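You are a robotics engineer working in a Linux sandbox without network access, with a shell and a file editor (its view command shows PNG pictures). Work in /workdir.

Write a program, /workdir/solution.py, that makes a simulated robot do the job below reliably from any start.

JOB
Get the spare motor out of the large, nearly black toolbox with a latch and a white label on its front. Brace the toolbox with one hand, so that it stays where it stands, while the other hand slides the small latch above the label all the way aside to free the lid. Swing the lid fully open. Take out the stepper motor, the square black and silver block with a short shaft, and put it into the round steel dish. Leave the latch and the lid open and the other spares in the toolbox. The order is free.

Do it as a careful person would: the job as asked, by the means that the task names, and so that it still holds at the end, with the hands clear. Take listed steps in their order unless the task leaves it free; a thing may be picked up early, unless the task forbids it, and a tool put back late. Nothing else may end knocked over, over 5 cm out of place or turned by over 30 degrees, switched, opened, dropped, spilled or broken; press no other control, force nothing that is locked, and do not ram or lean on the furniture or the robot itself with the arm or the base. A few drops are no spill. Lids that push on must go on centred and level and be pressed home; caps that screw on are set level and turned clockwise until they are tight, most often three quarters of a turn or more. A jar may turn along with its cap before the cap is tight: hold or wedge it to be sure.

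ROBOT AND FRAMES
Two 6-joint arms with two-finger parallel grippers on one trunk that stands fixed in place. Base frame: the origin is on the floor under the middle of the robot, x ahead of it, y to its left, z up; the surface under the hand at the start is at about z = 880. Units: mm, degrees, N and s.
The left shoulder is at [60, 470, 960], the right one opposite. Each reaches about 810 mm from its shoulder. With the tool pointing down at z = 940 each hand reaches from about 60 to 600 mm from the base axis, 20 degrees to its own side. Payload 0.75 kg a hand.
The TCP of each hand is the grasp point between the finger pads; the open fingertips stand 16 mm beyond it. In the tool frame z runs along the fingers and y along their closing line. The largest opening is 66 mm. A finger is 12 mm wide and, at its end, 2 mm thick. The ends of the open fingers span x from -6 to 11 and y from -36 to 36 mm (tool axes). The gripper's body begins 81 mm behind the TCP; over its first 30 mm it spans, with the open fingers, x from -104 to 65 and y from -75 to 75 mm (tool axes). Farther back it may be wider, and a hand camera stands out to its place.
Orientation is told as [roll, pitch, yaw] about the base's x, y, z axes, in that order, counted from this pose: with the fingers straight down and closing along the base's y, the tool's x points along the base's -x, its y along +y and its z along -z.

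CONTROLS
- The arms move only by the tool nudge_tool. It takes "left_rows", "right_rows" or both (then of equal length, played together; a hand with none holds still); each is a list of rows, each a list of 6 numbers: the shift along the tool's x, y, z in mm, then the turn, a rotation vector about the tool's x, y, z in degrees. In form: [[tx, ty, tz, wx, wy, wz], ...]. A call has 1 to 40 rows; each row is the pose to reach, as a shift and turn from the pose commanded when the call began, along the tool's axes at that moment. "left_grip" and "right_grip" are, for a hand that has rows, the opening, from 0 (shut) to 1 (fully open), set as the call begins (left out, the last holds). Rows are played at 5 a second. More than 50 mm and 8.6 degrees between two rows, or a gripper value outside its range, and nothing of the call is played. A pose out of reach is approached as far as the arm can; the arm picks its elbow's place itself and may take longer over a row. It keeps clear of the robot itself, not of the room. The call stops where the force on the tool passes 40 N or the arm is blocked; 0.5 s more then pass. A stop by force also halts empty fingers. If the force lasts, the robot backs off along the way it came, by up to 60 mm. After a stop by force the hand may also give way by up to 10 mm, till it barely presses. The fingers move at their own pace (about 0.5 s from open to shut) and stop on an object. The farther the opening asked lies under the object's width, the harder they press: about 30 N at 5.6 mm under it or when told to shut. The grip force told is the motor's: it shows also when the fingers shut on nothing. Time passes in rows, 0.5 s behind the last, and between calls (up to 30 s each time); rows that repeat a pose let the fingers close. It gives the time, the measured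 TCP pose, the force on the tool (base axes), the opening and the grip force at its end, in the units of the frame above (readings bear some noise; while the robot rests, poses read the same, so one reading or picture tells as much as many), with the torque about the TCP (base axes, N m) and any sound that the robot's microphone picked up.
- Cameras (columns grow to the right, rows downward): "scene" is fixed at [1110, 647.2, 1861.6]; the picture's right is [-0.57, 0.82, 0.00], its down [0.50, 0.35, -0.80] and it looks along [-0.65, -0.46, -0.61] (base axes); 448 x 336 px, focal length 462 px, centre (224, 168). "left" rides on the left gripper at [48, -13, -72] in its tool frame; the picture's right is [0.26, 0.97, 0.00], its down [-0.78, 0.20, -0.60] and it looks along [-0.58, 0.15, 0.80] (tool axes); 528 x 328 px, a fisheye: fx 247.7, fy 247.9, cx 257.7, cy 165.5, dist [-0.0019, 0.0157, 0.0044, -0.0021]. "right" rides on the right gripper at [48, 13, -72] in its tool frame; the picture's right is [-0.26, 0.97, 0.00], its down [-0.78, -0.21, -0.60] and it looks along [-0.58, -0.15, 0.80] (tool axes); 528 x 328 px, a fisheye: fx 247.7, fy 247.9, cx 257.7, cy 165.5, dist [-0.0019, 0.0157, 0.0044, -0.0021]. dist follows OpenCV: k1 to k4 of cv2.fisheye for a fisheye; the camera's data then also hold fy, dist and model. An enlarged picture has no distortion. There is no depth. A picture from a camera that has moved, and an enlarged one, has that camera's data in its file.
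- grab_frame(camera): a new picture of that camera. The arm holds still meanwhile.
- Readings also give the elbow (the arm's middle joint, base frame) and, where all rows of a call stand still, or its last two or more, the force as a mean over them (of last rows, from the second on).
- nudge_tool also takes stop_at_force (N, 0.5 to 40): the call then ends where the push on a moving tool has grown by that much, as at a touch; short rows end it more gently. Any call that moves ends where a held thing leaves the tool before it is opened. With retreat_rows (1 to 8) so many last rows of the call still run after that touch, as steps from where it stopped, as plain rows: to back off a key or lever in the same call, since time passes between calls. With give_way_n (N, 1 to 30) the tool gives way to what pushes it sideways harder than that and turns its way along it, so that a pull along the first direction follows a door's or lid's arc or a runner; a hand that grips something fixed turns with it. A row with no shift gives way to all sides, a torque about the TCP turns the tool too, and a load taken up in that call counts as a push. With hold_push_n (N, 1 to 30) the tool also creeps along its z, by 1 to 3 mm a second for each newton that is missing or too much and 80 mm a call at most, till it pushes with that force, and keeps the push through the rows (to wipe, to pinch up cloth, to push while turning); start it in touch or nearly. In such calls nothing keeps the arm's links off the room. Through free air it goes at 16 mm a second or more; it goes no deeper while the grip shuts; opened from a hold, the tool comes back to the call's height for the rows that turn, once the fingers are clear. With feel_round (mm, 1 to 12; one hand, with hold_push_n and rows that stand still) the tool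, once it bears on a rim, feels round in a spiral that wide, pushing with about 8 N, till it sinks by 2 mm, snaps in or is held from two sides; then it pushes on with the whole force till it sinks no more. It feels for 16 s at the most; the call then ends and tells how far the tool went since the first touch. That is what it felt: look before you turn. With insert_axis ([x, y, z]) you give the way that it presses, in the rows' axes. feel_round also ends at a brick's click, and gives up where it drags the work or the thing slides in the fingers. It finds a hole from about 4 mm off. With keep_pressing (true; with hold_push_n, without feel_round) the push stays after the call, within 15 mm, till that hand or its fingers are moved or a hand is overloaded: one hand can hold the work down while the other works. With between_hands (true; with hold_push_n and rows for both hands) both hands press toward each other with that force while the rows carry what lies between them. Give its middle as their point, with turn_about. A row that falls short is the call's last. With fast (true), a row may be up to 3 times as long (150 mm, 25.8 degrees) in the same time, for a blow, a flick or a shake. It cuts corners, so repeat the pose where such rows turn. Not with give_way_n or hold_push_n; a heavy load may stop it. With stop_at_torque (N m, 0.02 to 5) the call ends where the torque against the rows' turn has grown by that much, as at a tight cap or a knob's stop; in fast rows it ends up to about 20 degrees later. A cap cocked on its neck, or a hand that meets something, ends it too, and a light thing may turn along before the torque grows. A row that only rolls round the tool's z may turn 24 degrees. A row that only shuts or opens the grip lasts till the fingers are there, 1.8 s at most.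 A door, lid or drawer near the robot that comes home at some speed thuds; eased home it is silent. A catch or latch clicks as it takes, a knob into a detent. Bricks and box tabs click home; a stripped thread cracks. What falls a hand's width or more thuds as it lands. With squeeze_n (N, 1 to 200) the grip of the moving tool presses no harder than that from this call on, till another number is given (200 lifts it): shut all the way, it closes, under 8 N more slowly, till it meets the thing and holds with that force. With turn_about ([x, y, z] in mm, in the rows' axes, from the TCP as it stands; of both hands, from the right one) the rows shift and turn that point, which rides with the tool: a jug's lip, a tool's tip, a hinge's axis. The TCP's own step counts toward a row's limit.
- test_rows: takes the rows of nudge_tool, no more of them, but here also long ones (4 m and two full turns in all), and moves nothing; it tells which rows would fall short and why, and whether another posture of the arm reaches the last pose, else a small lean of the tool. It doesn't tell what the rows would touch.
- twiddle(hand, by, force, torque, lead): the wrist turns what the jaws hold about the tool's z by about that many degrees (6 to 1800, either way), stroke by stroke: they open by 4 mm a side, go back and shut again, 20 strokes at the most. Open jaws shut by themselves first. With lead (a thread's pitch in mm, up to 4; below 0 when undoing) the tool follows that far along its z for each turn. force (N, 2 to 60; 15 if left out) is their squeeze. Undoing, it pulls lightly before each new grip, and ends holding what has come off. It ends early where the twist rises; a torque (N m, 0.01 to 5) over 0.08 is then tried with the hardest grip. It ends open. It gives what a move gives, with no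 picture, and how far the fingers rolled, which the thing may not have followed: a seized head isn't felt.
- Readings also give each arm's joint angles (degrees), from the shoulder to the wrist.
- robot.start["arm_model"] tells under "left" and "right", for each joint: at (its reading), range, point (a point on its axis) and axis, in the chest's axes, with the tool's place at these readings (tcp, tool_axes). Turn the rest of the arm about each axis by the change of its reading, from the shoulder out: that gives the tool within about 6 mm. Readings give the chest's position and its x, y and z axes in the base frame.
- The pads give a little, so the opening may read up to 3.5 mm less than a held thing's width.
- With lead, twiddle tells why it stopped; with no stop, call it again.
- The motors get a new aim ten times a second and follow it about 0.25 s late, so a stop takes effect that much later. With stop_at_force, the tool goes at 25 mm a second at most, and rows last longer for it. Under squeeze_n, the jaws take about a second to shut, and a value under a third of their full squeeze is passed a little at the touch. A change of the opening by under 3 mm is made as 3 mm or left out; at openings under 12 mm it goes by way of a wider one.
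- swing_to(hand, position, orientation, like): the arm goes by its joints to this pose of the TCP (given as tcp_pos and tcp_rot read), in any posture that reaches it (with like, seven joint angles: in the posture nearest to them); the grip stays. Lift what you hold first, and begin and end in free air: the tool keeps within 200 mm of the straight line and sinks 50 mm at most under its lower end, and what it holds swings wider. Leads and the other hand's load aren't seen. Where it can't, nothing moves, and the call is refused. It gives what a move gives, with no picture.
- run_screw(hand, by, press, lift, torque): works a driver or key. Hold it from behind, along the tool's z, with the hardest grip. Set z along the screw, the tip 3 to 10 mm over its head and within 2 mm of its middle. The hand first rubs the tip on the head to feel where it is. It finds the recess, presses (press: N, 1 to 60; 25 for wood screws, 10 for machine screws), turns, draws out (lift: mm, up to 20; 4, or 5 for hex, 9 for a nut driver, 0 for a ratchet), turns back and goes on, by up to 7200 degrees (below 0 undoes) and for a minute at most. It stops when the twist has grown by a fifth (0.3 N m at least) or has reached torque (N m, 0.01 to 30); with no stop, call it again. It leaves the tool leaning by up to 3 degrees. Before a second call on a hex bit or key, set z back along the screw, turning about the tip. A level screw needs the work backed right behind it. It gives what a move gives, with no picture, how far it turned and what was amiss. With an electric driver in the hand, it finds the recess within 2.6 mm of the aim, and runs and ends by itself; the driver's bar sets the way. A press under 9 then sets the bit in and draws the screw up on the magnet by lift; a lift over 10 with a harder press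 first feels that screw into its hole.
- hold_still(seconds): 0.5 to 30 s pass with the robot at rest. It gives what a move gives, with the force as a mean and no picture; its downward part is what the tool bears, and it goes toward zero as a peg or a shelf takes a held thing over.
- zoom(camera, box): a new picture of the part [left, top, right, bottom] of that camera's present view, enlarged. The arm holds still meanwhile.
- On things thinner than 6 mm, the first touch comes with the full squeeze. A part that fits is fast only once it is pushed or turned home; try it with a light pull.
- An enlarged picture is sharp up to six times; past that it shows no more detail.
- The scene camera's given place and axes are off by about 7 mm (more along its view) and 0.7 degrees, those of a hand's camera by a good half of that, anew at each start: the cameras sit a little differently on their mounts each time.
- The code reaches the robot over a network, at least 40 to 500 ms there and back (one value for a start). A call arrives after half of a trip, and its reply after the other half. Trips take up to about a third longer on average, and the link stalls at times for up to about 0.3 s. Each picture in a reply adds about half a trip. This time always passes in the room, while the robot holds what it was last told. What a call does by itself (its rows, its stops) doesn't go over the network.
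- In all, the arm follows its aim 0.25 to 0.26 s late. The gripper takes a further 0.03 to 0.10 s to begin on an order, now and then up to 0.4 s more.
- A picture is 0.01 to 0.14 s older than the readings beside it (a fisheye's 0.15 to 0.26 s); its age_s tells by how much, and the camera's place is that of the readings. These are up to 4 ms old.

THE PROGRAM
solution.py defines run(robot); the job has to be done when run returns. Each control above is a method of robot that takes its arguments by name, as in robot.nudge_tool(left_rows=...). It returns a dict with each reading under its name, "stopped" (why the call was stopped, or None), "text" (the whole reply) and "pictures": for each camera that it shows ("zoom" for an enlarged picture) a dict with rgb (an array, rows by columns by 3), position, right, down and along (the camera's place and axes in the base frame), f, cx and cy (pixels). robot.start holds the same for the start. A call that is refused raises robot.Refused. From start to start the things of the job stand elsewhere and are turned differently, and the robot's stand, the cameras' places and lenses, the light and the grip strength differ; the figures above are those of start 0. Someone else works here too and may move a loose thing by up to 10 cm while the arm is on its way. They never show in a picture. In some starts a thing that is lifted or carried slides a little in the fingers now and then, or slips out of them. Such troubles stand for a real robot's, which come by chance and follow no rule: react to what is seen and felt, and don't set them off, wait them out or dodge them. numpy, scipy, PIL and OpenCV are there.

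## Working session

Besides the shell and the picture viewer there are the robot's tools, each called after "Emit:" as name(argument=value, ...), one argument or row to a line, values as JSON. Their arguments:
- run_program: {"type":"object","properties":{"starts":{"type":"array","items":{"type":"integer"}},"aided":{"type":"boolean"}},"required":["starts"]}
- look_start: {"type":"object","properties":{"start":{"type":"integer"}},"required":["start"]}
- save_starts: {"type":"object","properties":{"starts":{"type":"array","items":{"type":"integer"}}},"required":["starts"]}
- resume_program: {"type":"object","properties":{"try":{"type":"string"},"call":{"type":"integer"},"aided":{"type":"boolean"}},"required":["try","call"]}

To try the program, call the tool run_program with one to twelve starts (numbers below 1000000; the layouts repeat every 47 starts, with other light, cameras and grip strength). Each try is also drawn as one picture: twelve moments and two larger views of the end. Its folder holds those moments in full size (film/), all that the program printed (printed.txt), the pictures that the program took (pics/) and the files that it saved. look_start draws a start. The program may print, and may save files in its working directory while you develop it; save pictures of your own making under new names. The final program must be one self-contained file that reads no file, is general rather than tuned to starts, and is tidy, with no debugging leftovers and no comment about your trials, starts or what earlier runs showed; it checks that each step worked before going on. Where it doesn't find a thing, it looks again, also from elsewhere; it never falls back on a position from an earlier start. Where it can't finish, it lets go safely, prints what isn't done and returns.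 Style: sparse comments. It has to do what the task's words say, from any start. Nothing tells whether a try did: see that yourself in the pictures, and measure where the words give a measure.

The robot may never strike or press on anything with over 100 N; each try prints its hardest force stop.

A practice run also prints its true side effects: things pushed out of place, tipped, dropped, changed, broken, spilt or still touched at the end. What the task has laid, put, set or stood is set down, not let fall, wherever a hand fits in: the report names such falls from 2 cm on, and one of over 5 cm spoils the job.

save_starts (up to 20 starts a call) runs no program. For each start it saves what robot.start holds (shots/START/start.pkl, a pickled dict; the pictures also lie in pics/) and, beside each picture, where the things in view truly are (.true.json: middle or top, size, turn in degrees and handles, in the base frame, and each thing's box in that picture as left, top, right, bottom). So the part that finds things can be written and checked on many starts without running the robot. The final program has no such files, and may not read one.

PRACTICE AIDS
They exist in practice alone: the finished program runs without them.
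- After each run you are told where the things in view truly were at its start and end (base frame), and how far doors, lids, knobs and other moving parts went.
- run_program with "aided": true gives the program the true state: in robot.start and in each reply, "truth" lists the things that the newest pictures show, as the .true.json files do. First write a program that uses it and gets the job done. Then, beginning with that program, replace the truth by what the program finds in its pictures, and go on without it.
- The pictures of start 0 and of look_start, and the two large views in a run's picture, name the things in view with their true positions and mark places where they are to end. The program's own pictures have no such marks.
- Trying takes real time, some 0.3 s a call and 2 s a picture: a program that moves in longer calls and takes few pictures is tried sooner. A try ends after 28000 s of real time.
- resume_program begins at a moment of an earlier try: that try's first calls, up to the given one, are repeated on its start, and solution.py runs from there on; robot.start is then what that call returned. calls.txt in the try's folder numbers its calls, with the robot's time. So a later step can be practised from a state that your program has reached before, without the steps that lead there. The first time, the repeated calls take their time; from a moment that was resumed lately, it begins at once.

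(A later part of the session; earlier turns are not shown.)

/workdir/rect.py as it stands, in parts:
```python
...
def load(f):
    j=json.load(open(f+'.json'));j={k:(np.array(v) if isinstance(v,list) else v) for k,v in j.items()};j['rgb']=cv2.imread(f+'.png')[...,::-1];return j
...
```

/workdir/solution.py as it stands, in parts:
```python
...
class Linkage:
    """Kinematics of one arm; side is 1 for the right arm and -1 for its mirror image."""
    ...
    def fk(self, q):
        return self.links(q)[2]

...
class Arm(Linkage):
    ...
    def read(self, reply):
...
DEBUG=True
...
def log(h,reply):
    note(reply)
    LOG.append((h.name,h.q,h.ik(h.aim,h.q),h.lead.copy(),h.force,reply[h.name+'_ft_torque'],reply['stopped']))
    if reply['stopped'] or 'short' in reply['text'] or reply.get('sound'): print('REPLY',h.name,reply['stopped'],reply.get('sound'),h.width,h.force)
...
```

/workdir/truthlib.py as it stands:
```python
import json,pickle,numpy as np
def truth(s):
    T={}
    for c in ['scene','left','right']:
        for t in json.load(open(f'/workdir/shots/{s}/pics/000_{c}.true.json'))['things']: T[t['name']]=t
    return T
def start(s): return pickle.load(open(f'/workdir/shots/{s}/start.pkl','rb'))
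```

```bash
cd /workdir; sed -n 1,300p src/g_job.py
```

```text
# ---------------------------------------------------------------- the bench

BOX_LOOKOUTS = ((250, 270, 45), (200, 340, 30), (250, 230, 62), (330, 330, 50))  # camera x, y to its own side, azimuth
DISH_LOOKOUTS = ((220, 340, 0), (200, 230, 30), (330, 330, 50))


def tight(room, least, ample):
    return math.inf if room < least else 4 * max(0.0, (ample - room) / (ample - least)) ** 2


def least_costly(options, extra):
    """Of (cost, plan) pairs, the one whose cost and further cost, dearer to reckon, sum least."""
    best = (math.inf, None)
    for cost, plan in sorted(options, key=lambda option: option[0]):
        if cost >= best[0]:
            break
        best = min(best, (cost + extra(plan), plan), key=lambda option: option[0])
    return best


class Bench:
    """Both hands, and what is known of the things before them."""

    def __init__(self, robot):
        self.robot = robot
        self.hands = self.right, self.left = Hand(robot, "right"), Hand(robot, "left")
        self.right.partner, self.left.partner = self.left, self.right
        self.box = self.dish = None
        self.lid, self.label, self.setbacks, self.views = 0.0, 0.0, 0, []
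        self.chance = np.random.default_rng(0)
        self.retreat = None

    def box_blocks(self, hollow=False):
        if self.box is None:
            return []
        return [*(block(self.box, *part) for part in (*(WALLS if hollow else [BODY]), FITTINGS)), block(self.box @ lid_pose(self.lid), *LID)]

    def dish_blocks(self, hollow=False):
        if self.dish is None:
            return []
        r = DISH_RADIUS
        if hollow:
            return [block(self.dish @ pose(turn(a * Z)), (r - 8, -20, 0), (r, 20, DISH_HEIGHT)) for a in range(0, 360, 30)]
        return [block(self.dish @ pose(turn(a * Z)), (-r, -r / 2, 0), (r, r / 2, DISH_HEIGHT)) for a in (0, 45, 90, 135)]

    def around(self):
        return BACKDROP + self.dish_blocks()

    def obstacles(self, hand):
        return self.box_blocks() + self.around() + hand.partner.blocks()

    def shaken(self, options):
        """After setbacks the costs are shaken, so that another way gets its turn."""
        return [(cost + 0.7 * max(0, self.setbacks - 1) * self.chance.random(), plan) for cost, plan in options]

    def cheapest(self, options, extra, what):
        cost, plan = least_costly(self.shaken(options), extra)
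        if DEBUG: print('plan', what, round(cost, 1))
        if plan is None:
            raise NoWay(f"found no way {what}")
        return plan

    def go(self, hand, target, opening=OPEN, pace=40.0):
        if not len(hand.cargo):
            hand.opening = opening
        goal = hand.posture(target)
        if goal is None:
            raise NoWay(f"the {hand.name} hand cannot reach")
        hand.travel(goal, self.obstacles(hand), pace)

    def withdraw(self):
        """Take a hand that is close to things out again, by the way noted for it."""
        if self.retreat:
            hand, poses = self.retreat
            self.retreat = None
            hand.move(*poses, pace=8, load=0)

    def park(self, hand):
        if not len(hand.cargo):
            hand.opening = OPEN
        if np.abs(hand.q - PARKED).max() > 5:
            hand.travel(PARKED, self.obstacles(hand))

    def look(self, hand, points, margin):
        view = hand.look(points, margin)
        hand.partner.hide_from(view)
        return view

    def scene_view(self):
        reply = self.robot.grab_frame(camera="scene")
        view = View(reply["pictures"]["scene"], camera_pose(reply["pictures"]["scene"]))
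        for hand in self.hands:
            hand.hide_from(view)
        if DEBUG: keep(None, view, reply)
        return view

    def anchor(self, hand, view, known, seen):
        """Take the hand's true pose from where it sees a thing whose pose is known."""
        tool = known @ inv(seen) @ hand.tool
        far, angle = gap(tool, hand.reading)
        if DEBUG: print('  anchor', hand.name, (tool - hand.tool)[:3, 3].round(1), rotvec(tool[:3, :3] @ hand.tool[:3, :3].T).round(1), round(far), round(angle))
        if far > 60 or angle > 14:
            raise Lost("a thing is no longer where it was")
        hand.locate(tool)
        view.camera = hand.tool @ hand.camera

    def fix_on_outline(self, hand, least=0.5):
        view = self.look(hand, apply(self.box, box_corners(self.lid)), 0.25)
        quality, seen = find_box(view, self.lid, near(self.box, 60, 10), yaw_of(self.box) + np.arange(-12, 13, 4))
        if DEBUG: print('  outline', round(quality, 2))
        if quality < least:
            raise Lost("the toolbox is not where it was")
        self.anchor(hand, view, self.box, seen)
        return view

    def fix_from_around(self, hand):
        """A side that is seen edge-on mirrors the table, so a poor fit of the outline is tried again from nearby."""
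        start, back = hand.tool, -heading(hand.bearing(self.box[:3, 3]))
        for shift in (50 * back + 20 * Z, 70 * Z + 20 * back):
            with contextlib.suppress(Lost):
                return self.fix_on_outline(hand, 0.6)
            with contextlib.suppress(NoWay):
                self.go(hand, shifted(start, shift))
        return self.fix_on_outline(hand)

    def calibrate(self, hand):
        for change in (0, 22, -22):
            if not hand.calibrated:
                if change:
                    hand.travel(PARKED + (change, 0, 0, 0, 0, 0), self.obstacles(hand))
                hand.calibrate()

    # ---- finding the toolbox and the dish

    def look_out(self, x, y, azimuth):
        for hand in self.hands:
            hand.locate(hand.reading)
            self.go(hand, placed(aimed(azimuth * hand.side, 62), hand.camera[:3, 3], (x, 30 - y * hand.side, 1300)))
        views = [(hand.look_around(), hand) for hand in self.hands]
        self.views += [view for view, _ in views]
        return views

    def sight_box(self, view, hand, lids):
        """The toolbox as one camera has it: the view, and for each lid angle the fit's quality, pose and evidence."""
        if self.box is None or lids == [0]:
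            places, yaws = BENCH[BENCH[:, 0] > 270], range(0, 180, 8)
        else:
            places, yaws = near(self.box, 150), yaw_of(self.box) + np.arange(-40, 41, 8)
        fits = [find_box(view, lid, places, yaws) for lid in lids]
        quality, box = max(fits, key=lambda fit: fit[0])
        if quality > 0.45 and hand:
            view = self.look(hand, apply(box, box_corners(max(lids))), 0.15)
            fits = [max(fit_box(view, box, lid), find_box(view, lid, near(box, 48), yaw_of(box) + np.arange(-8, 9, 8)),
                        key=lambda fit: fit[0]) for lid in lids]
        if DEBUG: print('  sight', hand and hand.name, [round(float(v[0]), 2) for v in fits], [round(box_evidence(view, v[1], l)) for v, l in zip(fits, lids) if v[0]], box is not None and (box[:3, 3].round().tolist(), round(yaw_of(box))))
        return view, {lid: (quality, box, box_evidence(view, box, lid) if quality else 0) for lid, (quality, box) in zip(lids, fits)}

    def settle_box(self, sightings, lids):
        lid = max(lids, key=lambda lid: sum(max(fits[lid][2], 0) for _, fits in sightings) + 25 * (lid in (0, LID_OPEN)))
        quality, best, _ = max((fits[lid] for _, fits in sightings), key=lambda fit: fit[0])
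        if quality < 0.62:
            return False
        boxes, weights, label = [], [], 0.0
        for view, fits in sightings:
            quality, box, _ = fits[lid]
            if quality > 0.58 and gap(box, best)[0] < 80 and abs(wrap(yaw_of(box) - yaw_of(best), 180)) < 15:
                box = box if box[:3, 0] @ best[:3, 0] > 0 else box @ REVERSED
                label += label_evidence(view, box) - label_evidence(view, box @ REVERSED)
                boxes.append(levelled(view, box))
                weights.append(quality - 0.5)
        box = boxes[0]
        for k in range(1, len(boxes)):
            box = blend(box, boxes[k], weights[k] / sum(weights[:k + 1]))
        if DEBUG: print('  label', round(label, 1), len(boxes), 'lid', lid)
        self.box, self.lid, self.label = box @ REVERSED if lids == [0] and label < 0 else box, lid, abs(label)
        return True

    def find_front(self):
        """Face a long side of the toolbox, to tell by the label whether it is the front."""
        eyes = [((x / 120) ** 2 + ((abs(y) - 260) / 60) ** 2, apply(self.box, (x, y, 270)))
                for x, y in grid((-120, 0, 120), (-260, -200, 200, 260))]
        points = np.r_[corners(*BODY), grid(np.arange(-85, 86, 34), (-63, 67), [44])]
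        view = self.fix_from_around(self.take_viewpoint(apply(self.box, points), eyes))
        label = label_evidence(view, self.box) - label_evidence(view, self.box @ REVERSED)
        if DEBUG: print('  front', round(label, 2))
        if abs(label) < 0.25:
            raise Lost("did not find the toolbox's label")
        self.box = self.box if label > 0 else self.box @ REVERSED

    def sight_dish(self, view, hand):
        quality, dish = find_dish(view, BENCH[distances(BENCH, self.box_blocks()) > 45])
        if quality > 0.3 and hand:
            view = self.look(hand, apply(dish, circle(DISH_RADIUS, DISH_HEIGHT, 8)[:, 0]), 0.5)
            view.hide(apply(self.box, corners(BODY[0], LID[1])))
            quality, dish = find_dish(view, near(dish, 40, 6))
        if DEBUG: print('  dish', hand and hand.name, round(quality, 2), dish is not None and dish[:3, 3].round())
        return quality, dish

    def settle_dish(self, sightings, least):
        quality, dish = max(sightings, key=lambda fit: fit[0])
        if quality > least:
            self.dish = flat_pose(*np.mean([d[:2, 3] for q, d in sightings if q > least - 0.1 and gap(d, dish)[0] < 70], 0), 0)
        return quality > least

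    def survey(self, lids):
        """Find the toolbox, with its lid at one of these angles, and the dish."""
        self.views = []
        for lookout in np.roll(BOX_LOOKOUTS, -(self.setbacks // 3), 0):
            views = self.look_out(*lookout)
            sightings = [self.sight_box(view, hand, lids) for view, hand in views]
            if self.settle_box(sightings, lids) or self.settle_box(sightings + [self.sight_box(self.scene_view(), None, lids)], lids):
                break
        else:
            raise Failed("did not find the toolbox")
        dishes = [self.sight_dish(view, hand) for view, hand in views]
        for lookout in DISH_LOOKOUTS:
            if self.settle_dish(dishes, 0.68):
                break
            dishes += [self.sight_dish(view, hand) for view, hand in self.look_out(*lookout)]
        else:
            if not self.settle_dish(dishes + [self.sight_dish(self.scene_view(), None)], 0.5):
                raise Failed("did not find the dish")
        if lids == [0] and self.label < 0.45 + 0.3 * self.setbacks:
            self.find_front()

    def take_viewpoint(self, points, eyes):
        """Bring a hand to where these points show, and give that hand; eyes are (cost, place of the camera)."""
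        options = []
        for hand, (cost, eye) in itertools.product(self.hands, eyes):
            for aside, dip, roll in itertools.product((-40, 0, 40), (30, 45, 60, 75, 90), range(-135, 136, 45)):
                T = placed(aimed(hand.bearing(eye) + aside, dip, roll), hand.camera[:3, 3], eye)
                effort = hand.effort([T])
                if effort < math.inf:
                    options.append((cost + effort + tight(hand.sees(T, points), 2, 30) + (roll / 150) ** 2 + (aside / 80) ** 2, (hand, T)))
        things = self.box_blocks() + self.around()
        hand, T = self.cheapest(options, lambda plan: tight(plan[0].room([plan[1]], things), 35, 70), "to get a view")
        self.park(hand.partner)
        self.go(hand, T)
        return hand


# ---------------------------------------------------------------- latch and lid

LATCH_LINE = np.array([0, -72.0, 85.0])
BRACE_FORCE = 28.0
BRACE_STANCES = {(58, 0): 0.6, (66, 0): 0.0, (74, 0): 0.0,  # dip and roll: cost
                 **{(dip, roll): cost for dip, cost in ((12, 3.0), (20, 1.8), (28, 0.8), (36, 0.4), (45, 0.2)) for roll in (-90, 90)}}
OVERLOAD = 37.0


def latch_tip(R):
    """The opening and the point of the tool to push the latch with. Fingers that lie along the front are kept close together."""
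    opening = OPEN if R[1, 1] < 0.7 else 22.0
    return opening, np.array([-1.3, opening / 2, TIP_Z])


def lowest_tip(R):
    """The opening and the point of the tool to press with: both tips together, or the back of the lower one.
    The fingers' narrow sides are slippery."""
    if abs(R[2, 1]) < 0.1:
        return 0.0, TIP
    return OPEN, TIP - np.sign(R[2, 1]) * (OPEN / 2 + 1) * Y


class Brace:
    """A hand that presses on the lid and meets a push from the side."""

    def __init__(self, hand, tip):
        self.hand, self.tip, self.rest = hand, tip, hand.q
        self.press, self.counter = BRACE_FORCE, np.zeros(6)

    def give(self, force):
        return self.hand.give(self.rest, self.tip) @ force

    def bear_down(self):
        """Press harder in steps, and less hard after a force stop."""
        self.counter = np.zeros(6)
        while True:
            try:
                for part in (0.3, 0.55, 0.8, 1):
                    self.hand.hold(self.rest, self.give(-part * self.press * Z))
                    self.rest = self.hand.q if part == 0.3 else self.rest
                break
            except Stopped:
                self.press -= 3
                if self.press < 12:
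                    raise
        if DEBUG: print('   bear', round(self.press), self.hand.force, self.drift().round(1), true_box())
        self.rest = self.hand.q

    def drift(self):
        return apply(self.hand.fk(self.hand.q), self.tip) - apply(self.hand.fk(self.rest), self.tip)

    def holds(self):
        drift = self.drift()
        return drift[2] > -4 and np.linalg.norm(drift) < 14

    def meet(self, push, direction):
```

```bash
cd /workdir; sed -n 301,560p src/g_job.py; cat src/x1.py src/x2.py
```

```text
        """Push back with the soft joints; shoulder and elbow are stiff enough."""
        force = np.clip(0.4 * push + 0.7 * max(0.0, self.drift() @ direction - 0.7), 0, 12) * (push > 0)
        counter = self.give(-force * direction) * (1, 0, 0, 1, 0, 1)
        if np.linalg.norm(self.hand.levers(self.rest, self.tip).T @ np.radians(counter - self.counter)) > 0.002:
            self.counter = counter
            self.hand.hold(self.rest, self.give(-self.press * Z) + counter)


class Opener(Bench):
    def __init__(self, robot):
        super().__init__(robot)
        self.unlatched, self.lid_tries = False, 0

    def at(self, R, tool_point, box_point):
        return self.box @ placed(R, tool_point, box_point)

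    def facing(self, R, box_point, distance, aside=0.0):
        """A pose that has this point of the toolbox in the camera's free field."""
        return self.at(R, np.array([48 - 0.24 * distance, aside, distance - 72]), box_point)

    def fix_on_label(self, hand, margin=0.35):
        view = hand.look(apply(self.box, np.r_[LABEL, corners((-14, -74, 73), (40, -63, 96))]), margin)
        seen = find_label(view, self.box)
        if seen is None:
            raise Lost("the label is not where it was")
        self.anchor(hand, view, self.box, seen)
        return view

    # ---- latch

    def on_latch(self, R, x, out=0.0):
        return self.at(R, latch_tip(R)[1], LATCH_LINE + (x, -out, 0))

    def latch_poses(self, R):
        slant = max(0.0, R[1, 1])
        return [self.facing(R, (5, -63, 48), 215), self.facing(R, (12 - 9 * slant, -66, 60), 145 + 32 * slant),
                self.on_latch(R, -24, 6), self.on_latch(R, 27)]

    def brace_poses(self, stance, spot):
        R = aimed(*stance)
        on_lid = [self.at(R, lowest_tip(R)[1], spot + off) for off in (30 * Z - 30 * R[:, 2], 0, -12 * Z)]
        lookout = aimed(stance[0], np.clip(stance[1], 28, 42), stance[2] or -90)
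        return [self.facing(lookout, (spot[0] / 3, 0, 70), 280, -140 * np.sign(lookout[2, 1])), *on_lid]

    def brace_options(self, hand):
        options = []
        for x, y in itertools.product((-99, -87, -72, -50, -25, 0, 25, 50, 72, 87, 99), (-42, -22, 0, 25, 46)):
            spot = np.array([x, y, LID[1][2]])
            straight = hand.bearing(apply(self.box, spot)) - yaw_of(self.box)
            overhang = max(0.0, 290 - apply(self.box, spot)[0])
            for aside, (dip, roll) in itertools.product((-32, -16, 0, 16, 32), BRACE_STANCES):
                stance = (straight + aside, dip, roll)
                cost = (x / 74) ** 6 + ((y + 60) / 30) ** 2 + (aside / 45) ** 2 + BRACE_STANCES[dip, roll] + (overhang / 15) ** 2
                options.append((cost + hand.effort(self.brace_poses(stance, spot)), (stance, spot)))
        return [option for option in options if option[0] < math.inf]

    def plan_brace(self, hand, R, options):
        helper = hand.partner
        busy = self.around() + [b for T in self.latch_poses(R) for b in hand.blocks(hand.posture(T))]

        def crowding(plan):
            poses, opening = self.brace_poses(*plan), lowest_tip(aimed(*plan[0]))[0]
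            cost = 0.0
            for T, things, behind, least, ample in ((poses[2], busy, None, 18, 45), (poses[2], self.box_blocks(), 60, 5, 18)):
                cost += tight(helper.room([T], things, opening, behind), least, ample) if cost < math.inf else 0
            return cost + (tight(helper.room(poses[:2], busy, OPEN), 18, 35) if cost < math.inf else 0)

        return least_costly(options, crowding)

    def plan_latch(self):
        braces = {hand: self.shaken(self.brace_options(hand)) for hand in self.hands}
        floor = {hand: min((cost for cost, _ in braces[hand]), default=math.inf) for hand in self.hands}
        options, chosen, along = [], {}, self.box[:3, 0]
        for hand, azimuth, dip in itertools.product(self.hands, range(36, 87, 7), (12, 18, 25, 31, 37, 44)):
            R = aimed(azimuth, dip)
            cost = hand.effort(self.latch_poses(R)) + ((azimuth - 78) / 20) ** 2 + ((dip - 37) / 14) ** 2
            if cost < math.inf:
                reading = np.linalg.norm(hand.drag(hand.posture(self.on_latch(R, 24)), along) + 10 * along)
                options.append((cost + (max(0.0, reading - 27) / 4) ** 2 + floor[hand.partner], (hand, azimuth, dip)))

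        def further(plan):
            hand, R = plan[0], aimed(*plan[1:])
            cost = tight(hand.room(self.latch_poses(R), self.around(), latch_tip(R)[0]), 6, 35)
            if cost == math.inf or len(chosen) >= 8 and any(chosen.values()):
                return math.inf
            more, chosen[plan] = self.plan_brace(hand, R, braces[hand.partner])
            return cost + more - floor[hand.partner]

        plan = self.cheapest(options, further, "to the latch with the toolbox braced")
        return plan[0], aimed(*plan[1:]), *chosen[plan]

    def push_latch(self, hand, R, brace, offset):
        """Push the thumb ridge in short steps, harder as needed, until the latch is at its end; the bracing hand pushes back."""
        along, start, tip = self.box[:3, 0], offset - RIDGE_HALF, latch_tip(R)[1]
        hand.move(self.on_latch(R, start - 23, 16))
        hand.settle(self.on_latch(R, start - 21, 6), 2.0, 6)
        for back in (17, 13, 9):
            hand.move(self.on_latch(R, start - back, 5.5), pace=5)
        idle = hand.felt(tip, along)
        hand.move(self.on_latch(R, start - 6, 1), pace=2, load=0)
        softness = 1000 * np.radians(hand.give(hand.q, tip) @ along) @ hand.levers(hand.q, tip) @ along
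        step = np.clip(1.8 * softness, 1.1, 2.2)
        place, push, sliding, stuck = apply(inv(self.box) @ hand.tool, tip), 0.0, [], 0
        if DEBUG: print('  latch start', place.round(1), round(idle, 1), round(softness, 2))
        for _ in range(70):
            hand.move(self.on_latch(R, place[0] + step), pace=20, load=hand.give(hand.q, tip) @ along * (push + 0.3))
            before, place = place, apply(inv(self.box) @ hand.tool, tip)
            push = max(0.1, hand.felt(tip, along) - idle)
            if not brace.holds() or place[0] < start - 18:
                break
            brace.meet(push, along)
            if DEBUG: print('   latch %.1f %.1f %.1f F%.1f r%.0f' % (*place, push, np.linalg.norm(hand.force)), 'brace %.1f %.1f %.1f' % tuple(brace.drift() @ self.box[:3, :3]), 'c%.1f p%.0f r%.0f' % (brace.counter[0], brace.press, np.linalg.norm(brace.hand.force)), true_box())
            stuck = stuck + 1 if place[0] - before[0] < 0.4 * step else 0
            if not stuck and place[0] > start + 5:
                sliding.append(push)
            beyond = place[0] - brace.drift() @ along - (LATCH_TRAVEL - RIDGE_HALF)
            home = stuck and push > np.median(sliding or [math.inf]) + (5 if beyond < -2.5 else 2.5 if stuck == 1 else 1.2)
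            if home or beyond > 6 or push > 26 or np.linalg.norm(hand.force) > OVERLOAD:
                break
        for left in (0.6, 0.25):
            hand.move(self.on_latch(R, place[0] - 1), pace=20, load=hand.give(hand.q, tip) @ along * push * left)
            brace.meet(push * left * (left > 0.5), along)

    def work_latch(self, hand, R, brace):
        """Push and look in turn, until the latch is seen at its end."""
        offset = 0.0
        for pushes_left in range(4, -1, -1):
            before, offset = offset, latch_offset(self.fix_on_label(hand), self.box)
            if DEBUG: print('  offset', offset, true_box()); stage('latched')
            if offset > LATCH_TRAVEL - 0.6 or min(before, offset) > LATCH_TRAVEL - 2:
                return
            if not pushes_left:
                raise Failed("the latch is not all the way aside")
            try:
                self.push_latch(hand, R, brace, offset)
            except Stopped:
                brace.press -= 2
                brace.bear_down()
            x = apply(inv(self.box) @ hand.tool, latch_tip(R)[1])[0]
            hand.move(self.on_latch(R, x - 7, 4), self.on_latch(R, x - 14, 25), pace=6)
            if not brace.holds():
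                raise Lost("the bracing hand slipped")
            brace.meet(0.0, X)
            hand.move(self.latch_poses(R)[1])

    def slide_latch(self):
        hand, R, stance, spot = self.plan_latch()
        helper = hand.partner
        if DEBUG: stage('latch'); print('latch', hand.name, describe(R), 'brace', np.round(stance), spot)
        far, close = self.latch_poses(R)[:2]
        lookout, above, on_lid, _ = self.brace_poses(stance, spot)
        self.go(helper, lookout)
        self.go(hand, far, latch_tip(R)[0])
        self.fix_on_label(hand, 0.6)
        self.fix_from_around(helper)
        hand.move(close)
        if latch_offset(self.fix_on_label(hand), self.box) < LATCH_TRAVEL - 0.6:
            opening, tip = lowest_tip(aimed(*stance))
            self.go(helper, above, opening, 25)
            try:
                if not helper.touch_down(on_lid, 20):
                    raise Lost("the bracing hand did not meet the lid")
                brace = Brace(helper, tip)
                brace.bear_down()
                self.work_latch(hand, R, brace)
            finally:
                helper.hold(helper.q)
                helper.move(shifted(helper.tool, 12 * (Z - helper.tool[:3, 2])), above, pace=10)
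                hand.move(far)
        self.unlatched = True
        self.park(helper)

    # ---- lid

    def under_lid(self, R, angle, lid_point):
        """A pose with the lower fingertip, by its corner nearest to the toolbox, at a point of the lid."""
        tip = np.array([TIP_X + 5 * np.clip(R[1, 0] / 0.15, -1, 1), -np.sign(R[2, 1]) * OPEN / 2, TIP_Z])
        return self.at(R, tip, apply(lid_pose(angle), lid_point))

    def lid_poses(self, R, x):
        aside, label = -np.sign(R[2, 1]) * OPEN / 2, LABEL.mean(0)
        return [self.facing(R, label, 235, 1.6 * aside), self.facing(R, label, 180, 1.2 * aside), self.under_lid(R, 0, (x, -64, 82)),
                *(self.under_lid(R, angle, (x, -45, z)) for angle, z in ((22, 78), (60, 88), (LID_OPEN + 2, 88)))]

    def lip_lookout(self, hand, R, x):
        """Cost and pose of the place nearest to the lip from which the label still shows."""
        lip, things = self.lid_poses(R, x)[2], self.box_blocks() + self.around()
        shifts = grid(range(-30, 91, 10), range(-90, -29, 10), range(-20, 31, 10)) @ self.box[:3, :3].T
        margins = hand.sees(lip, apply(self.box, outline(LABEL, (5, 2, 5, 2))[:, 0]) - shifts[:, None])
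        options = [(np.linalg.norm(shift) / 30 + tight(margin, 8, 26) / 4, shifted(lip, shift)) for shift, margin in zip(shifts, margins)]
        return least_costly(sorted(options, key=lambda option: option[0])[:25],
                            lambda T: math.inf if hand.effort([T]) == math.inf else tight(hand.room([T], things, OPEN), 14, 22) / 4)

    def plan_lid(self):
        options = []
        for hand, azimuth, dip, roll, x in itertools.product(self.hands, range(34, 147, 8), (8, 14, 20, 26), (-90, 90), (-48, -60, -72)):
            R = aimed(azimuth, dip, roll)
            cost = hand.effort(self.lid_poses(R, x)) + ((azimuth - 90) / 30) ** 2 + ((dip - 18) / 10) ** 2 + ((x + 56) / 20) ** 2
            options.append((cost, (hand, R, x)))

        def further(plan):
            cost = tight(plan[0].room(self.lid_poses(*plan[1:])[:3], self.around(), OPEN), 8, 30)
            return cost + (0.4 * min(self.lip_lookout(*plan)[0], 5) if cost < math.inf else 0)

        return self.cheapest(options, further, "to the lid's lip")

    def open_lid(self):
        """Raise the lid by its lip, then reach under it and push it over to its stop."""
        hand, R, x = self.plan_lid()
        if DEBUG: stage('lid'); print('lid', hand.name, describe(R), x)
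        far, close = self.lid_poses(R, x)[:2]
        self.park(hand.partner)
        self.go(hand, far)
        self.fix_on_label(hand, 0.6)
        hand.move(close)
        self.fix_on_label(hand)
        closest = self.lip_lookout(hand, R, x)[1]
        if closest is not None:
            hand.move(closest, pace=10)
            with contextlib.suppress(Lost):
                self.fix_on_label(hand, 0.2)

        def at(angle, y, z):
            return self.under_lid(R, angle, (x, y, z))

        start, under = max(self.lid - 6, 0), -64 + 2 * min(self.lid_tries, 3)
        self.lid_tries += 1
        try:
            hand.move(at(start, -92, 82))
            if start < 20:
                hand.settle(at(start, -73, 82), pace=8)
                hand.settle(at(start, under, 82), pace=4)
                hand.move(*[at(angle, under, 90) for angle in np.arange(start, 25, 2)], pace=4, load=0)
                hand.move(at(24, -66, 76), pace=6)
                start = 22
            hand.move(at(start, -45, 78), pace=6)
            hand.move(*[at(angle, -45, 88) for angle in np.arange(start + 2, 90, 3)], pace=7)
            hand.move(*[at(angle, -45, 88) for angle in (90, 92, 94, LID_OPEN, LID_OPEN + 2)], pace=3, load=0)
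            if DEBUG: print('   lid end', apply(inv(self.box @ lid_pose(96)) @ hand.tool @ inv(at(96, -45, 88)) @ self.box @ lid_pose(96), (x, -45, 88)).round(1))
            self.lid = LID_OPEN
        finally:
            hand.move(shifted(hand.tool, -20 * self.box[:3, 1]), shifted(hand.tool, -70 * self.box[:3, 1]), pace=10)

DEBUG=True
LOG=[];KEPT=[];JOB=None;STAGE=['start']
np.set_printoptions(suppress=True,precision=2,linewidth=170)
def describe(R):
    z=R[:,2];az=math.degrees(math.atan2(z[1],z[0]));dip=math.degrees(math.asin(np.clip(-z[2],-1,1)))
    return round(az),round(dip),round(rotvec(aimed(az,dip).T@R)[2])
TRUTH={};FIRST={}
def note(reply):
    for t in reply.get('truth') or []: TRUTH[t['name']]=t;FIRST.setdefault(t['name'],t)
def true_box():
    if 'spares case' not in TRUTH: return ''
    a,b=FIRST['spares case'],TRUTH['spares case'];d=turn(-a['yaw']*Z)@np.subtract(b['centre'],a['centre'])
    return 'T %.0f %.0f %.0f L%s'%(d[0],d[1],wrap(b['yaw']-a['yaw']),TRUTH.get('spares case latch',{}).get('now'))
def log(h,reply):
    note(reply)
    LOG.append((h.name,h.q,h.ik(h.aim,h.q),h.lead.copy(),h.force,reply[h.name+'_ft_torque'],reply['stopped']))
    if reply['stopped'] or 'short' in reply['text'] or reply.get('sound'): print('REPLY',h.name,reply['stopped'],reply.get('sound'),h.width,h.force)
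def keep(h,view,reply):
    note(reply)
    KEPT.append(dict(stage=STAGE[0],hand=h.name if h else 'scene',pic=reply['pictures'].get('zoom') or reply['pictures']['scene'],camera=view.camera,hidden=view.hidden.copy(),tool=h.tool if h else None,reading=h.reading if h else None,width=h.width if h else None,truth=reply.get('truth'),box=JOB.box,dish=JOB.dish,lid=JOB.lid,qs=[k.q for k in JOB.hands]))
def stage(s): STAGE[0]=s;print('==',s)
def dump():
    import pickle,zlib
    for k in KEPT:
        k['pic']=dict(k['pic']);k['pic']['rgb']=cv2.imencode('.png',np.asarray(k['pic']['rgb']))[1];k['hidden']=cv2.imencode('.png',k['hidden'])[1]
    pickle.dump(KEPT,open('kept.pkl','wb'));pickle.dump(LOG,open('log.pkl','wb'))
SETBACKS=6
def prime(robot):
    r=robot.hold_still(seconds=0.5);r['pictures']={n:robot.grab_frame(camera=n)['pictures'][n] for n in('left','right')};robot.start=r
def check(j):
    print('SURVEY box',j.box[:2,3].round(),round(yaw_of(j.box)),'dish',j.dish[:2,3].round(),'lid',j.lid)
def run(robot):
    import io,contextlib,traceback
    global JOB
    buf=io.StringIO()
    with contextlib.redirect_stdout(buf):
        try: JOB=Job(robot);JOB.work()
        except Exception as e: traceback.print_exc(file=buf);print(repr(e))
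        finally: dump()
    s=buf.getvalue();open('out.txt','w').write(s);L=s.splitlines();print('|'.join([l[:60] for l in L[:-1] if l.startswith('Setback')]+L[-1:]))
```

```bash
cd /workdir; for s in 138 140 141 142 143 144 145 146 179; do echo "#### $s"; grep -E "^(==|pick|put|Setback|REPLY|latch |lid |  offset|  width|   bear|Not done|Done|SURVEY|plan)" runs/040_start$s/out.txt | cut -c1-130 | grep -v "== latched" | tr '\n' '|' | sed 's/(the readings are from after the stop); the commanded pose is now the measured one//g; s/the force on the tool passed its limit at 40 N/FORCE/g; s/(the readings are from after[^|]*//g'; echo; done
```

```text
#### 138
== survey|SURVEY box [ 542. -124.] -61 dish [460. 207.] lid 0|plan to the latch with the toolbox braced 3.2|== latch|latch right (64, 37, 0) brace [ -8.  28. -90.] [-72 -42 105]|   bear 28 [ 2.2 -2.5 24.3] [-0.3  0.8 -2.2] |  offset 0.25 |  offset 26.5 |plan to the lid's lip 1.8|== lid|lid right (82, 20, -90) -48|== survey|SURVEY box [ 552. -117.] -61 dish [463. 213.] lid 96.0|== seek|plan to get a view 2.4|plan to take the motor 8.9|== pick|pick right 16.0 (56, 74, 21) 4.6|  width 4.2|== put|plan to set the motor down inf|plan to set the motor down 0.1|put (60, 75, 0) [340.  10. 938.]|== seek|plan to get a view 1.7|plan to take the motor 0.8|== pick|pick left 58.0 (-34, 85, 0) 10.5|  width 34.5|== put|plan to set the motor down 0.7|plan to set the motor down 0.7|put (-32, 85, 0) [469. 215. 918.]|== seek|plan to get a view 1.1|Done: the toolbox is open and the motor is in the dish.|
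#### 140
== survey|SURVEY box [ 570. -109.] -64 dish [408. 117.] lid 0|plan to the latch with the toolbox braced 3.0|== latch|latch right (71, 37, 0) brace [ -2.  28. -90.] [-72 -42 105]|   bear 28 [-1.1  0.5 23.1] [-0.2  0.7 -1.6] |  offset 0.25 |  offset 26.25 |plan to the lid's lip 3.5|== lid|lid right (90, 14, -90) -60|== survey|SURVEY box [585. -99.] -64 dish [408. 116.] lid 96.0|== seek|plan to get a view 2.5|plan to take the motor 13.1|== pick|pick right 22.0 (50, 69, 16) 1.7|  width 4.1|== put|plan to set the motor down 3.5|plan to set the motor down 6.3|put (60, 48, 0) [402. 124. 951.]|== seek|plan to get a view 1.2|Done: the toolbox is open and the motor is in the dish.|
#### 141
== survey|SURVEY box [455. -81.] -75 dish [332. 203.] lid 0|plan to the latch with the toolbox braced 2.3|== latch|latch right (78, 37, 0) brace [  4.  36. -90.] [-72 -42 105]|   bear 28 [ 6.4 -6.7 26.3] [-0.3  1.1 -2.1] |  offset 0.5 |  offset 26.25 |plan to the lid's lip 1.4|== lid|lid right (90, 20, -90) -60|== survey|SURVEY box [457. -81.] -75 dish [332. 203.] lid 96.0|== seek|plan to get a view 2.0|plan to take the motor 7.4|== pick|pick left 22.0 (-73, 80, 180) 1.1|  width 4.4|== put|plan to set the motor down 0.0|plan to set the motor down 0.0|put (-69, 80, 180) [328. 218. 947.]|== seek|plan to get a view 1.1|Done: the toolbox is open and the motor is in the dish.|
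#### 142
== survey|SURVEY box [529. -97.] 5 dish [460. 220.] lid 0|plan to the latch with the toolbox braced 7.0|== latch|latch right (57, 31, 0) brace [-61.  36. -90.] [-72 -22 105]|REPLY left stopped in row 4 (left hand): FORCE |Setback: stopped in row 4 (left hand): FORCE |== survey|plan to get a view 1.3|SURVEY box [531. -97.] 5 dish [463. 225.] lid 0|plan to the latch with the toolbox braced 7.2|== latch|latch right (57, 31, 0) brace [-61.  36.  90.] [-72 -22 105]|Setback: the left hand cannot reach|== survey|plan to get a view 1.4|SURVEY box [528. -99.] 5 dish [460. 219.] lid 0|plan to the latch with the toolbox braced 8.0|== latch|latch right (64, 31, 0) brace [-61.  36.  90.] [-72 -22 105]|REPLY left stopped in row 2 (left hand): FORCE |Setback: stopped in row 2 (left hand): FORCE |== survey|plan to get a view 2.4|SURVEY box [ 501. -107.] 3 dish [464. 223.] lid 0|plan to the latch with the toolbox braced 5.1|== latch|latch right (71, 37, 0) brace [-59.  36. -90.] [-50 -22 105]|Setback: the left hand cannot reach|== survey|plan to get a view 2.4|SURVEY box [ 501. -106.] 2 dish [463. 224.] lid 0|plan to the latch with the toolbox braced 7.0|== latch|latch right (71, 31, 0) brace [-61.  36. -90.] [-72 -22 105]|   bear 28 [ 5.3 -8.7 30.1] [ 0.1  0.5 -2.4] |  offset 0.25 |REPLY left stopped in row 2 (left hand): FORCE |REPLY left stopped in row 2 (left hand): FORCE |   bear 23 [ 12.6 -19.8  24.5] [-0.3  1.3 -2.2] |  offset 26.5 |plan to the lid's lip 1.4|== lid|lid right (74, 20, 90) -60|== survey|SURVEY box [506. -97.] 3 dish [463. 225.] lid 96.0|== seek|plan to get a view 2.3|plan to take the motor 5.4|== pick|pick right 22.0 (4, 85, 0) 7.6|  width 4.4|REPLY right stopped in row 5 (right hand): the held thing left the tool; the commanded pose is now the measured one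 None 0.0 [5.3 |Setback: stopped in row 5 (right hand): the held thing left the tool; the commanded pose is now the measured one|== survey|SURVEY box [506. -97.] 3 dish [463. 219.] lid 96.0|== seek|plan to get a view 3.3|plan to take the motor 8.4|== pick|pick right 16.0 (-168, 84, -90) 2.4|  width 4.8|== put|plan to set the motor down inf|plan to set the motor down 1.5|put (7, 90, 180) [278. -50. 938.]|== seek|plan to get a view 1.7|plan to take the motor 1.6|== pick|pick left 22.0 (-88, 80, 0) 38.5|  width 4.4|== put|plan to set the motor down 1.0|plan to set the motor down 0.1|put (-56, 80, 0) [471. 218. 948.]|== seek|plan to get a view 1.7|Done: the toolbox is open and the motor is in the dish.|
#### 143
== survey|SURVEY box [443. -52.] 18 dish [327. 195.] lid 0|plan to the latch with the toolbox braced 2.8|== latch|latch right (71, 37, 0) brace [-68.  36.  90.] [ 50 -22 105]|   bear 28 [ 1.   0.8 23.9] [-0.8  0.9 -1.1] |  offset 0.25 |  offset 26.25 |plan to the lid's lip 0.8|== lid|lid right (82, 20, 90) -60|== survey|SURVEY box [444. -52.] 17 dish [326. 207.] lid 96.0|== seek|plan to get a view 1.4|plan to take the motor 10.3|== pick|pick right 22.0 (20, 90, 0) 6.4|  width 4.2|== put|plan to set the motor down inf|plan to set the motor down 5.9|put (29, 90, 0) [ 282. -169.  937.]|== seek|plan to get a view 1.6|plan to take the motor 3.1|== pick|pick left 22.0 (-51, 50, 180) 31.6|  width 0.0|Setback: the motor is not in the fingers|== survey|SURVEY box [444. -52.] 17 dish [325. 207.] lid 96.0|== seek|plan to get a view 1.9|plan to take the motor 8.1|== pick|pick right 58.0 (124, 75, 0) 9.6|  width 34.5|== put|plan to set the motor down inf|plan to set the motor down 5.9|put (31, 75, 0) [ 280. -140.  907.]|== seek|plan to get a view 1.6|plan to take the motor 3.5|==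 pick|pick left 22.0 (-38, 50, 180) 24.5|  width 4.0|== put|plan to set the motor down 0.6|plan to set the motor down 0.5|put (-102, 50, 180) [313. 210. 944.]|== seek|plan to get a view 1.5|Done: the toolbox is open and the motor is in the dish.|
#### 144
== survey|SURVEY box [ 590. -113.] -40 dish [438. 256.] lid 0|plan to the latch with the toolbox braced 4.0|== latch|latch right (85, 44, 0) brace [  5.  28. -90.] [-72 -42 105]|   bear 28 [ 1.7 -5.1 26.5] [-0.2  0.8 -1.4] |  offset 0.0 |  offset 25.75 |plan to the lid's lip 1.1|== lid|lid right (106, 14, 90) -60|== survey|SURVEY box [ 587. -118.] -42 dish [437. 242.] lid 96.0|== seek|plan to get a view 3.1|plan to take the motor 7.8|== pick|pick right 22.0 (83, 74, -159) 2.2|  width 4.2|== put|plan to set the motor down inf|plan to set the motor down 0.0|put (85, 75, -180) [340.   5. 936.]|== seek|plan to get a view 1.7|plan to take the motor 0.9|== pick|pick left 58.0 (71, 90, 0) 11.0|  width 34.8|REPLY left stopped in row 6 (left hand): the held thing left the tool; the commanded pose is now the measured one None 0.0 [-6.8 1|Setback: stopped in row 6 (left hand): the held thing left the tool; the commanded pose is now the measured one|== survey|SURVEY box [ 596. -108.] -40 dish [438. 243.] lid 96.0|== seek|plan to get a view 1.9|plan to take the motor 1.4|== pick|pick left 58.0 (-93, 80, 180) 10.4|  width 34.6|== put|plan to set the motor down 1.2|plan to set the motor down 1.2|put (-56, 88, 180) [438. 242. 920.]|== seek|plan to get a view 1.2|Done: the toolbox is open and the motor is in the dish.|
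#### 145
== survey|plan to get a view 2.5|SURVEY box [382. -83.] -73 dish [343. 206.] lid 0|plan to the latch with the toolbox braced 1.6|== latch|latch right (78, 37, 0) brace [ -6.  45. -90.] [-72 -42 105]|   bear 28 [ 3.4 -4.7 26.2] [-0.6  0.9 -1.4] |  offset 0.25 |  offset 26.0 |plan to the lid's lip 1.5|== lid|lid right (82, 20, -90) -60|== survey|SURVEY box [375. -79.] -73 dish [345. 205.] lid 96.0|== seek|plan to get a view 2.4|plan to take the motor 3.9|== pick|pick left 16.0 (-81, 90, 180) 6.7|  width 4.3|== put|plan to set the motor down 0.0|plan to set the motor down 0.0|put (-18, 90, 180) [331. 216. 949.]|== seek|plan to get a view 1.1|Done: the toolbox is open and the motor is in the dish.|
#### 146
== survey|SURVEY box [544. -81.] -99 dish [436. 207.] lid 0|plan to the latch with the toolbox braced 2.9|== latch|latch right (85, 37, 0) brace [ 21.  28. -90.] [-72 -42 105]|   bear 28 [-21.3  11.2  19.1] [-0.7  0.9 -1.1] |  offset -0.25 |REPLY left stopped in row 2 (left hand): FORCE |   bear 26 [-16.5   8.2  14.5] [-0.9  1.9 -1.3] |  offset 0.0 |REPLY left stopped in row 2 (left hand): FORCE |   bear 24 [ 0.9 -3.2 17.8] [ 0.1  1.1 -1.7] |  offset 0.0 |  offset 26.25 |plan to the lid's lip 2.8|== lid|lid right (106, 14, -90) -48|== survey|SURVEY box [548. -85.] -92 dish [435. 207.] lid 96.0|== seek|plan to get a view 4.4|plan to take the motor 14.0|== pick|pick right 16.0 (93, 45, 6) 3.5|  width 4.2|REPLY right stopped in row 9 (right hand): the held thing left the tool; the commanded pose is now the measured one None 0.0 [ 0. |Setback: stopped in row 9 (right hand): the held thing left the tool; the commanded pose is now the measured one|== survey|SURVEY box [547. -87.] -92 dish [435. 207.] lid 96.0|== seek|plan to get a view 4.4|plan to take the motor 16.4|==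 pick|pick right 15.0 (95, 45, 0) 2.0|  width 4.2|== put|plan to set the motor down 10.6|plan to set the motor down 11.4|put (62, 30, 0) [423. 198. 952.]|== seek|plan to get a view 1.1|Done: the toolbox is open and the motor is in the dish.|
#### 179
== survey|SURVEY box [557.  24.] 30 dish [319. 125.] lid 0|plan to the latch with the toolbox braced 14.4|== latch|latch right (36, 25, 0) brace [-69.  36. -90.] [ 50 -22 105]|REPLY left stopped in row 3 (left hand): FORCE |REPLY left stopped in row 2 (left hand): FORCE |Setback: stopped in row 2 (left hand): FORCE |REPLY left stopped in row 3 (left hand): FORCE |== survey|plan to get a view 1.9|SURVEY box [558.  22.] 30 dish [319. 124.] lid 0|plan to the latch with the toolbox braced 14.9|== latch|latch right (36, 25, 0) brace [-69.  36.  90.] [ 50 -22 105]|REPLY left stopped in row 2 (left hand): FORCE |Setback: stopped in row 2 (left hand): FORCE |== survey|plan to get a view 2.0|SURVEY box [557.  24.] 30 dish [319. 125.] lid 0|plan to the latch with the toolbox braced 15.5|== latch|latch right (36, 25, 0) brace [-69.  36.  90.] [ 50 -22 105]|   bear 28 [-6.8  6.4 20.8] [-0.4  1.  -1. ] |  offset 1.0 |  offset 10.0 |  offset 12.25 |  offset 12.5 |REPLY left stopped in row 2 (left hand): FORCE |   bear 26 [ 3.2 -2.5 25.6] [-0.7  1.3 -1.3] |  offset 12.25 |Setback: the latch is not all the way aside|== survey|plan to get a view 3.6|SURVEY box [564.  27.] 33 dish [322. 129.] lid 0|plan to the latch with the toolbox braced 22.8|== latch|latch right (36, 18, 0) brace [-71.  36.  90.] [ 50 -22 105]|   bear 28 [ 3.  -2.4 27.8] [-0.5  0.8 -1.2] |  offset 12.5 |REPLY left stopped in row 2 (left hand): FORCE |   bear 26 [ 15.4 -12.2  29.9] [-0.5  0.7 -1.1] |  offset 18.5 |  offset 18.5 |  offset 22.25 |  offset 19.75 |Setback: the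 latch is not all the way aside|== survey|plan to get a view 3.6|SURVEY box [577.  40.] 36 dish [322. 129.] lid 0|plan to the latch with the toolbox braced 61.7|== latch|latch right (36, 12, 0) brace [-82.  36.  90.] [-72 -22 105]|   bear 28 [-1.6  2.2 24.7] [-0.6  1.  -1.2] |  offset 20.0 |  offset 20.25 |REPLY left stopped in row 2 (left hand): FORCE |   bear 26 [ 12.5 -14.   32. ] [-0.4  0.8 -1.4] |  offset 20.5 |  offset 20.75 |REPLY left stopped in row 2 (left hand): FORCE |   bear 24 [-4.2  6.8 20.4] [-0.5  0.9 -0.9] |  offset 20.75 |Setback: the latch is not all the way aside|== survey|plan to get a view 3.3|SURVEY box [572.  38.] 38 dish [321. 127.] lid 0|plan to the latch with the toolbox braced 83.3|== latch|latch right (36, 12, 0) brace [-75.  36.  90.] [ 50 -22 105]|   bear 28 [-3.6  4.5 25.3] [-0.7  1.1 -1.5] |  offset 20.75 |REPLY left stopped in row 2 (left hand): FORCE |   bear 26 [ 7.3 -4.3 26.6] [-0.6  1.2 -1.1] |  offset 21.0 |  offset 21.0 |  offset 21.0 |REPLY left stopped in row 2 (left hand): FORCE |   bear 24 [ 4.4 -1.8 21.5] [-0.6  1.  -1.1] |  offset 21.0 |Setback: the latch is not all the way aside|== survey|plan to get a view 3.2|SURVEY box [577.  38.] 39 dish [318. 126.] lid 0|plan to the latch with the toolbox braced inf|Setback: found no way to the latch with the toolbox braced|Not done: the latch is not aside; the lid is not fully open; the motor is not in the dish|
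```

```bash
cd /workdir; tail -30 runs/040_start139/calls.txt | cut -c1-150; grep -n "left" runs/040_start139/calls.txt | grep -n "held" ; ls runs/040_start139; cat tab.py | head -30
```

```text
316 656.1 s nudge_tool
317 658.1 s nudge_tool
318 658.1 s zoom
319 658.2 s zoom
320 658.4 s zoom
321 658.8 s zoom
322 662.5 s nudge_tool
323 666.3 s nudge_tool
324 666.4 s zoom
325 675.6 s nudge_tool
326 675.7 s zoom
327 675.8 s zoom
328 685.0 s nudge_tool
329 692.0 s nudge_tool
330 692.1 s zoom
331 692.2 s zoom
332 701.2 s nudge_tool
333 705.8 s nudge_tool
334 705.9 s zoom
335 716.0 s nudge_tool
336 719.6 s nudge_tool
337 719.7 s zoom
338 724.1 s nudge_tool
339 724.2 s zoom
340 729.5 s nudge_tool
341 729.6 s zoom
342 739.5 s nudge_tool
343 746.5 s nudge_tool
344 746.6 s zoom
345 755.2 s nudge_tool
calls.txt
film
film.png
kept.pkl
log.pkl
out.txt
pics
printed.txt
solution.py
from truthlib import *
import numpy as np
rows=[]
for s in range(47):
    T=truth(s);c=T.get('spares case');d=T.get('steel parts dish')
    if c is None: print(s,'none');continue
    y=c['yaw'];y=y-360 if y>90 else y
    a=np.radians(y);ex=np.array([np.cos(a),np.sin(a)]);ey=np.array([-np.sin(a),np.cos(a)]);C=np.array(c['centre'][:2])
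    L=np.array([60,470]);R=np.array([60,-470])
    lat=C-70*ey
    def az(p,S):
        v=p-S;return np.degrees(np.arctan2(v@ey,v@ex))
    D=np.array(d['centre'][:2]) if d else np.array([np.nan]*2)
    rows.append((y,s,C,np.linalg.norm(lat-L),az(lat,L),np.linalg.norm(lat-R),az(lat,R),np.linalg.norm(C-L),np.linalg.norm(C-R),D,np.linalg.norm(D-L),np.linalg.norm(D-R),(D-C)@ex,(D-C)@ey))
for r in sorted(rows,key=lambda r:r[0]):
    print('s%2d yaw %4d C %4d %4d | latch L %3d az %4d R %3d az %4d | C L %3d R %3d | D %4.0f %4.0f L %3.0f R %3.0f inbox %4.0f %4.0f'%(r[1],r[0],*r[2],*r[3:9],*r[9],*r[10:]))
```

```bash
cd /workdir; cat runs/040_start142/printed.txt | head -20; for d in runs/03[0-9]_* runs/040_*; do [ -f $d/out.txt ] && awk -v d=$d '/^== seek/{s=1} /^== pick/{s=0} s&&/^  motor/{printf "%s:%s ", $2,$3} END{print d}' $d/out.txt; done | cut -c1-160 | tail -60
cat > t37.py <<'E'
import pickle,sys,numpy as np
exec(open('solution.py').read().split('DEBUG=True')[0]);DEBUG=0
L=pickle.load(open('runs/040_start139/log.pkl','rb'))
for i,l in enumerate(L):
    if l[6] and 'held' in l[6]:
        for k in L[i-4:i+1]:
            a=Linkage(1 if k[0]=='right' else -1);print(k[0],k[1].round(),a.fk(k[1])[:3,3].round())
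E
python3 t37.py
```

```text
Setback: stopped in row 4 (left hand): the force on the tool|Setback: the left hand cannot reach|Setback: stopped in row 2 (left hand): the force on the tool|Setback: the left hand cannot reach|Setback: stopped in row 5 (right hand): the held thing left |Done: the toolbox is open and the motor is in the dish.
0.98:False 0.98:False 0.98:False 0.98:False runs/037_start118
0.98:False runs/037_start119
0.98:False 0.98:False runs/037_start124
0.98:False 0.98:False 0.98:False 0.71:False runs/037_start125
0.98:False 0.98:False 0.98:False runs/037_start126
0.98:False 0.89:False runs/037_start127
0.98:False 0.98:False 0.89:False runs/037_start128
0.98:False 0.8:False runs/037_start129
0.98:False 0.98:False 0.98:False 0.94:False runs/037_start130
0.98:False 0.53:False 0.37:False 0.34:False 0.58:False 0.41:True 0.48:False 0.55:True 0.37:False 0.55:True 0.55:True 0.37:False 0.42:False 0.71:True 0.85:True 0
runs/037_start132
0.98:False 0.95:False runs/037_start133
0.98:0 0.98:0 0.72:0 runs/038_start119
0.98:0 0.98:0 0.98:0 0.98:0 0.98:1 0.97:1 0.98:0 runs/038_start131
runs/038_start132
0.98:0 0.97:1 runs/038_start134
0.98:0 0.98:0 runs/038_start135
0.98:0 0.98:0 runs/038_start136
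0.98:0 0.98:0 0.98:0 runs/040_start138
0.98:0 0.98:1 0.98:0 0.98:1 0.56:90 0.49:0 0.68:0 0.28:90 0.48:0 0.66:0 0.58:90 0.4:0 0.39:0 0.41:90 0.43:0 0.56:90 0.37:90 0.5:90 runs/040_start139
0.62:0 0.98:0 runs/040_start140
0.98:0 0.8:0 runs/040_start141
0.98:0 0.98:0 0.98:0 0.74:0 runs/040_start142
0.98:0 0.98:0 0.98:1 0.98:0 0.97:1 runs/040_start143
0.98:0 0.98:0 0.98:0 0.98:0 runs/040_start144
0.98:0 0.74:0 runs/040_start145
0.98:0 0.98:0 0.98:0 runs/040_start146
runs/040_start179
left [  78.   42.   60.  -36.   44. -126.] [ 275. -152.  935.]
left [  78.   42.   60.  -36.   44. -126.] [ 276. -153.  934.]
left [  78.   42.   58.  -35.   47. -127.] [ 275. -152.  947.]
left [  79.   34.   58.  -35.   47. -128.] [ 272. -150. 1037.]
left [  80.  -11.   71.  -37.   47. -127.] [ 227.   53. 1385.]
```

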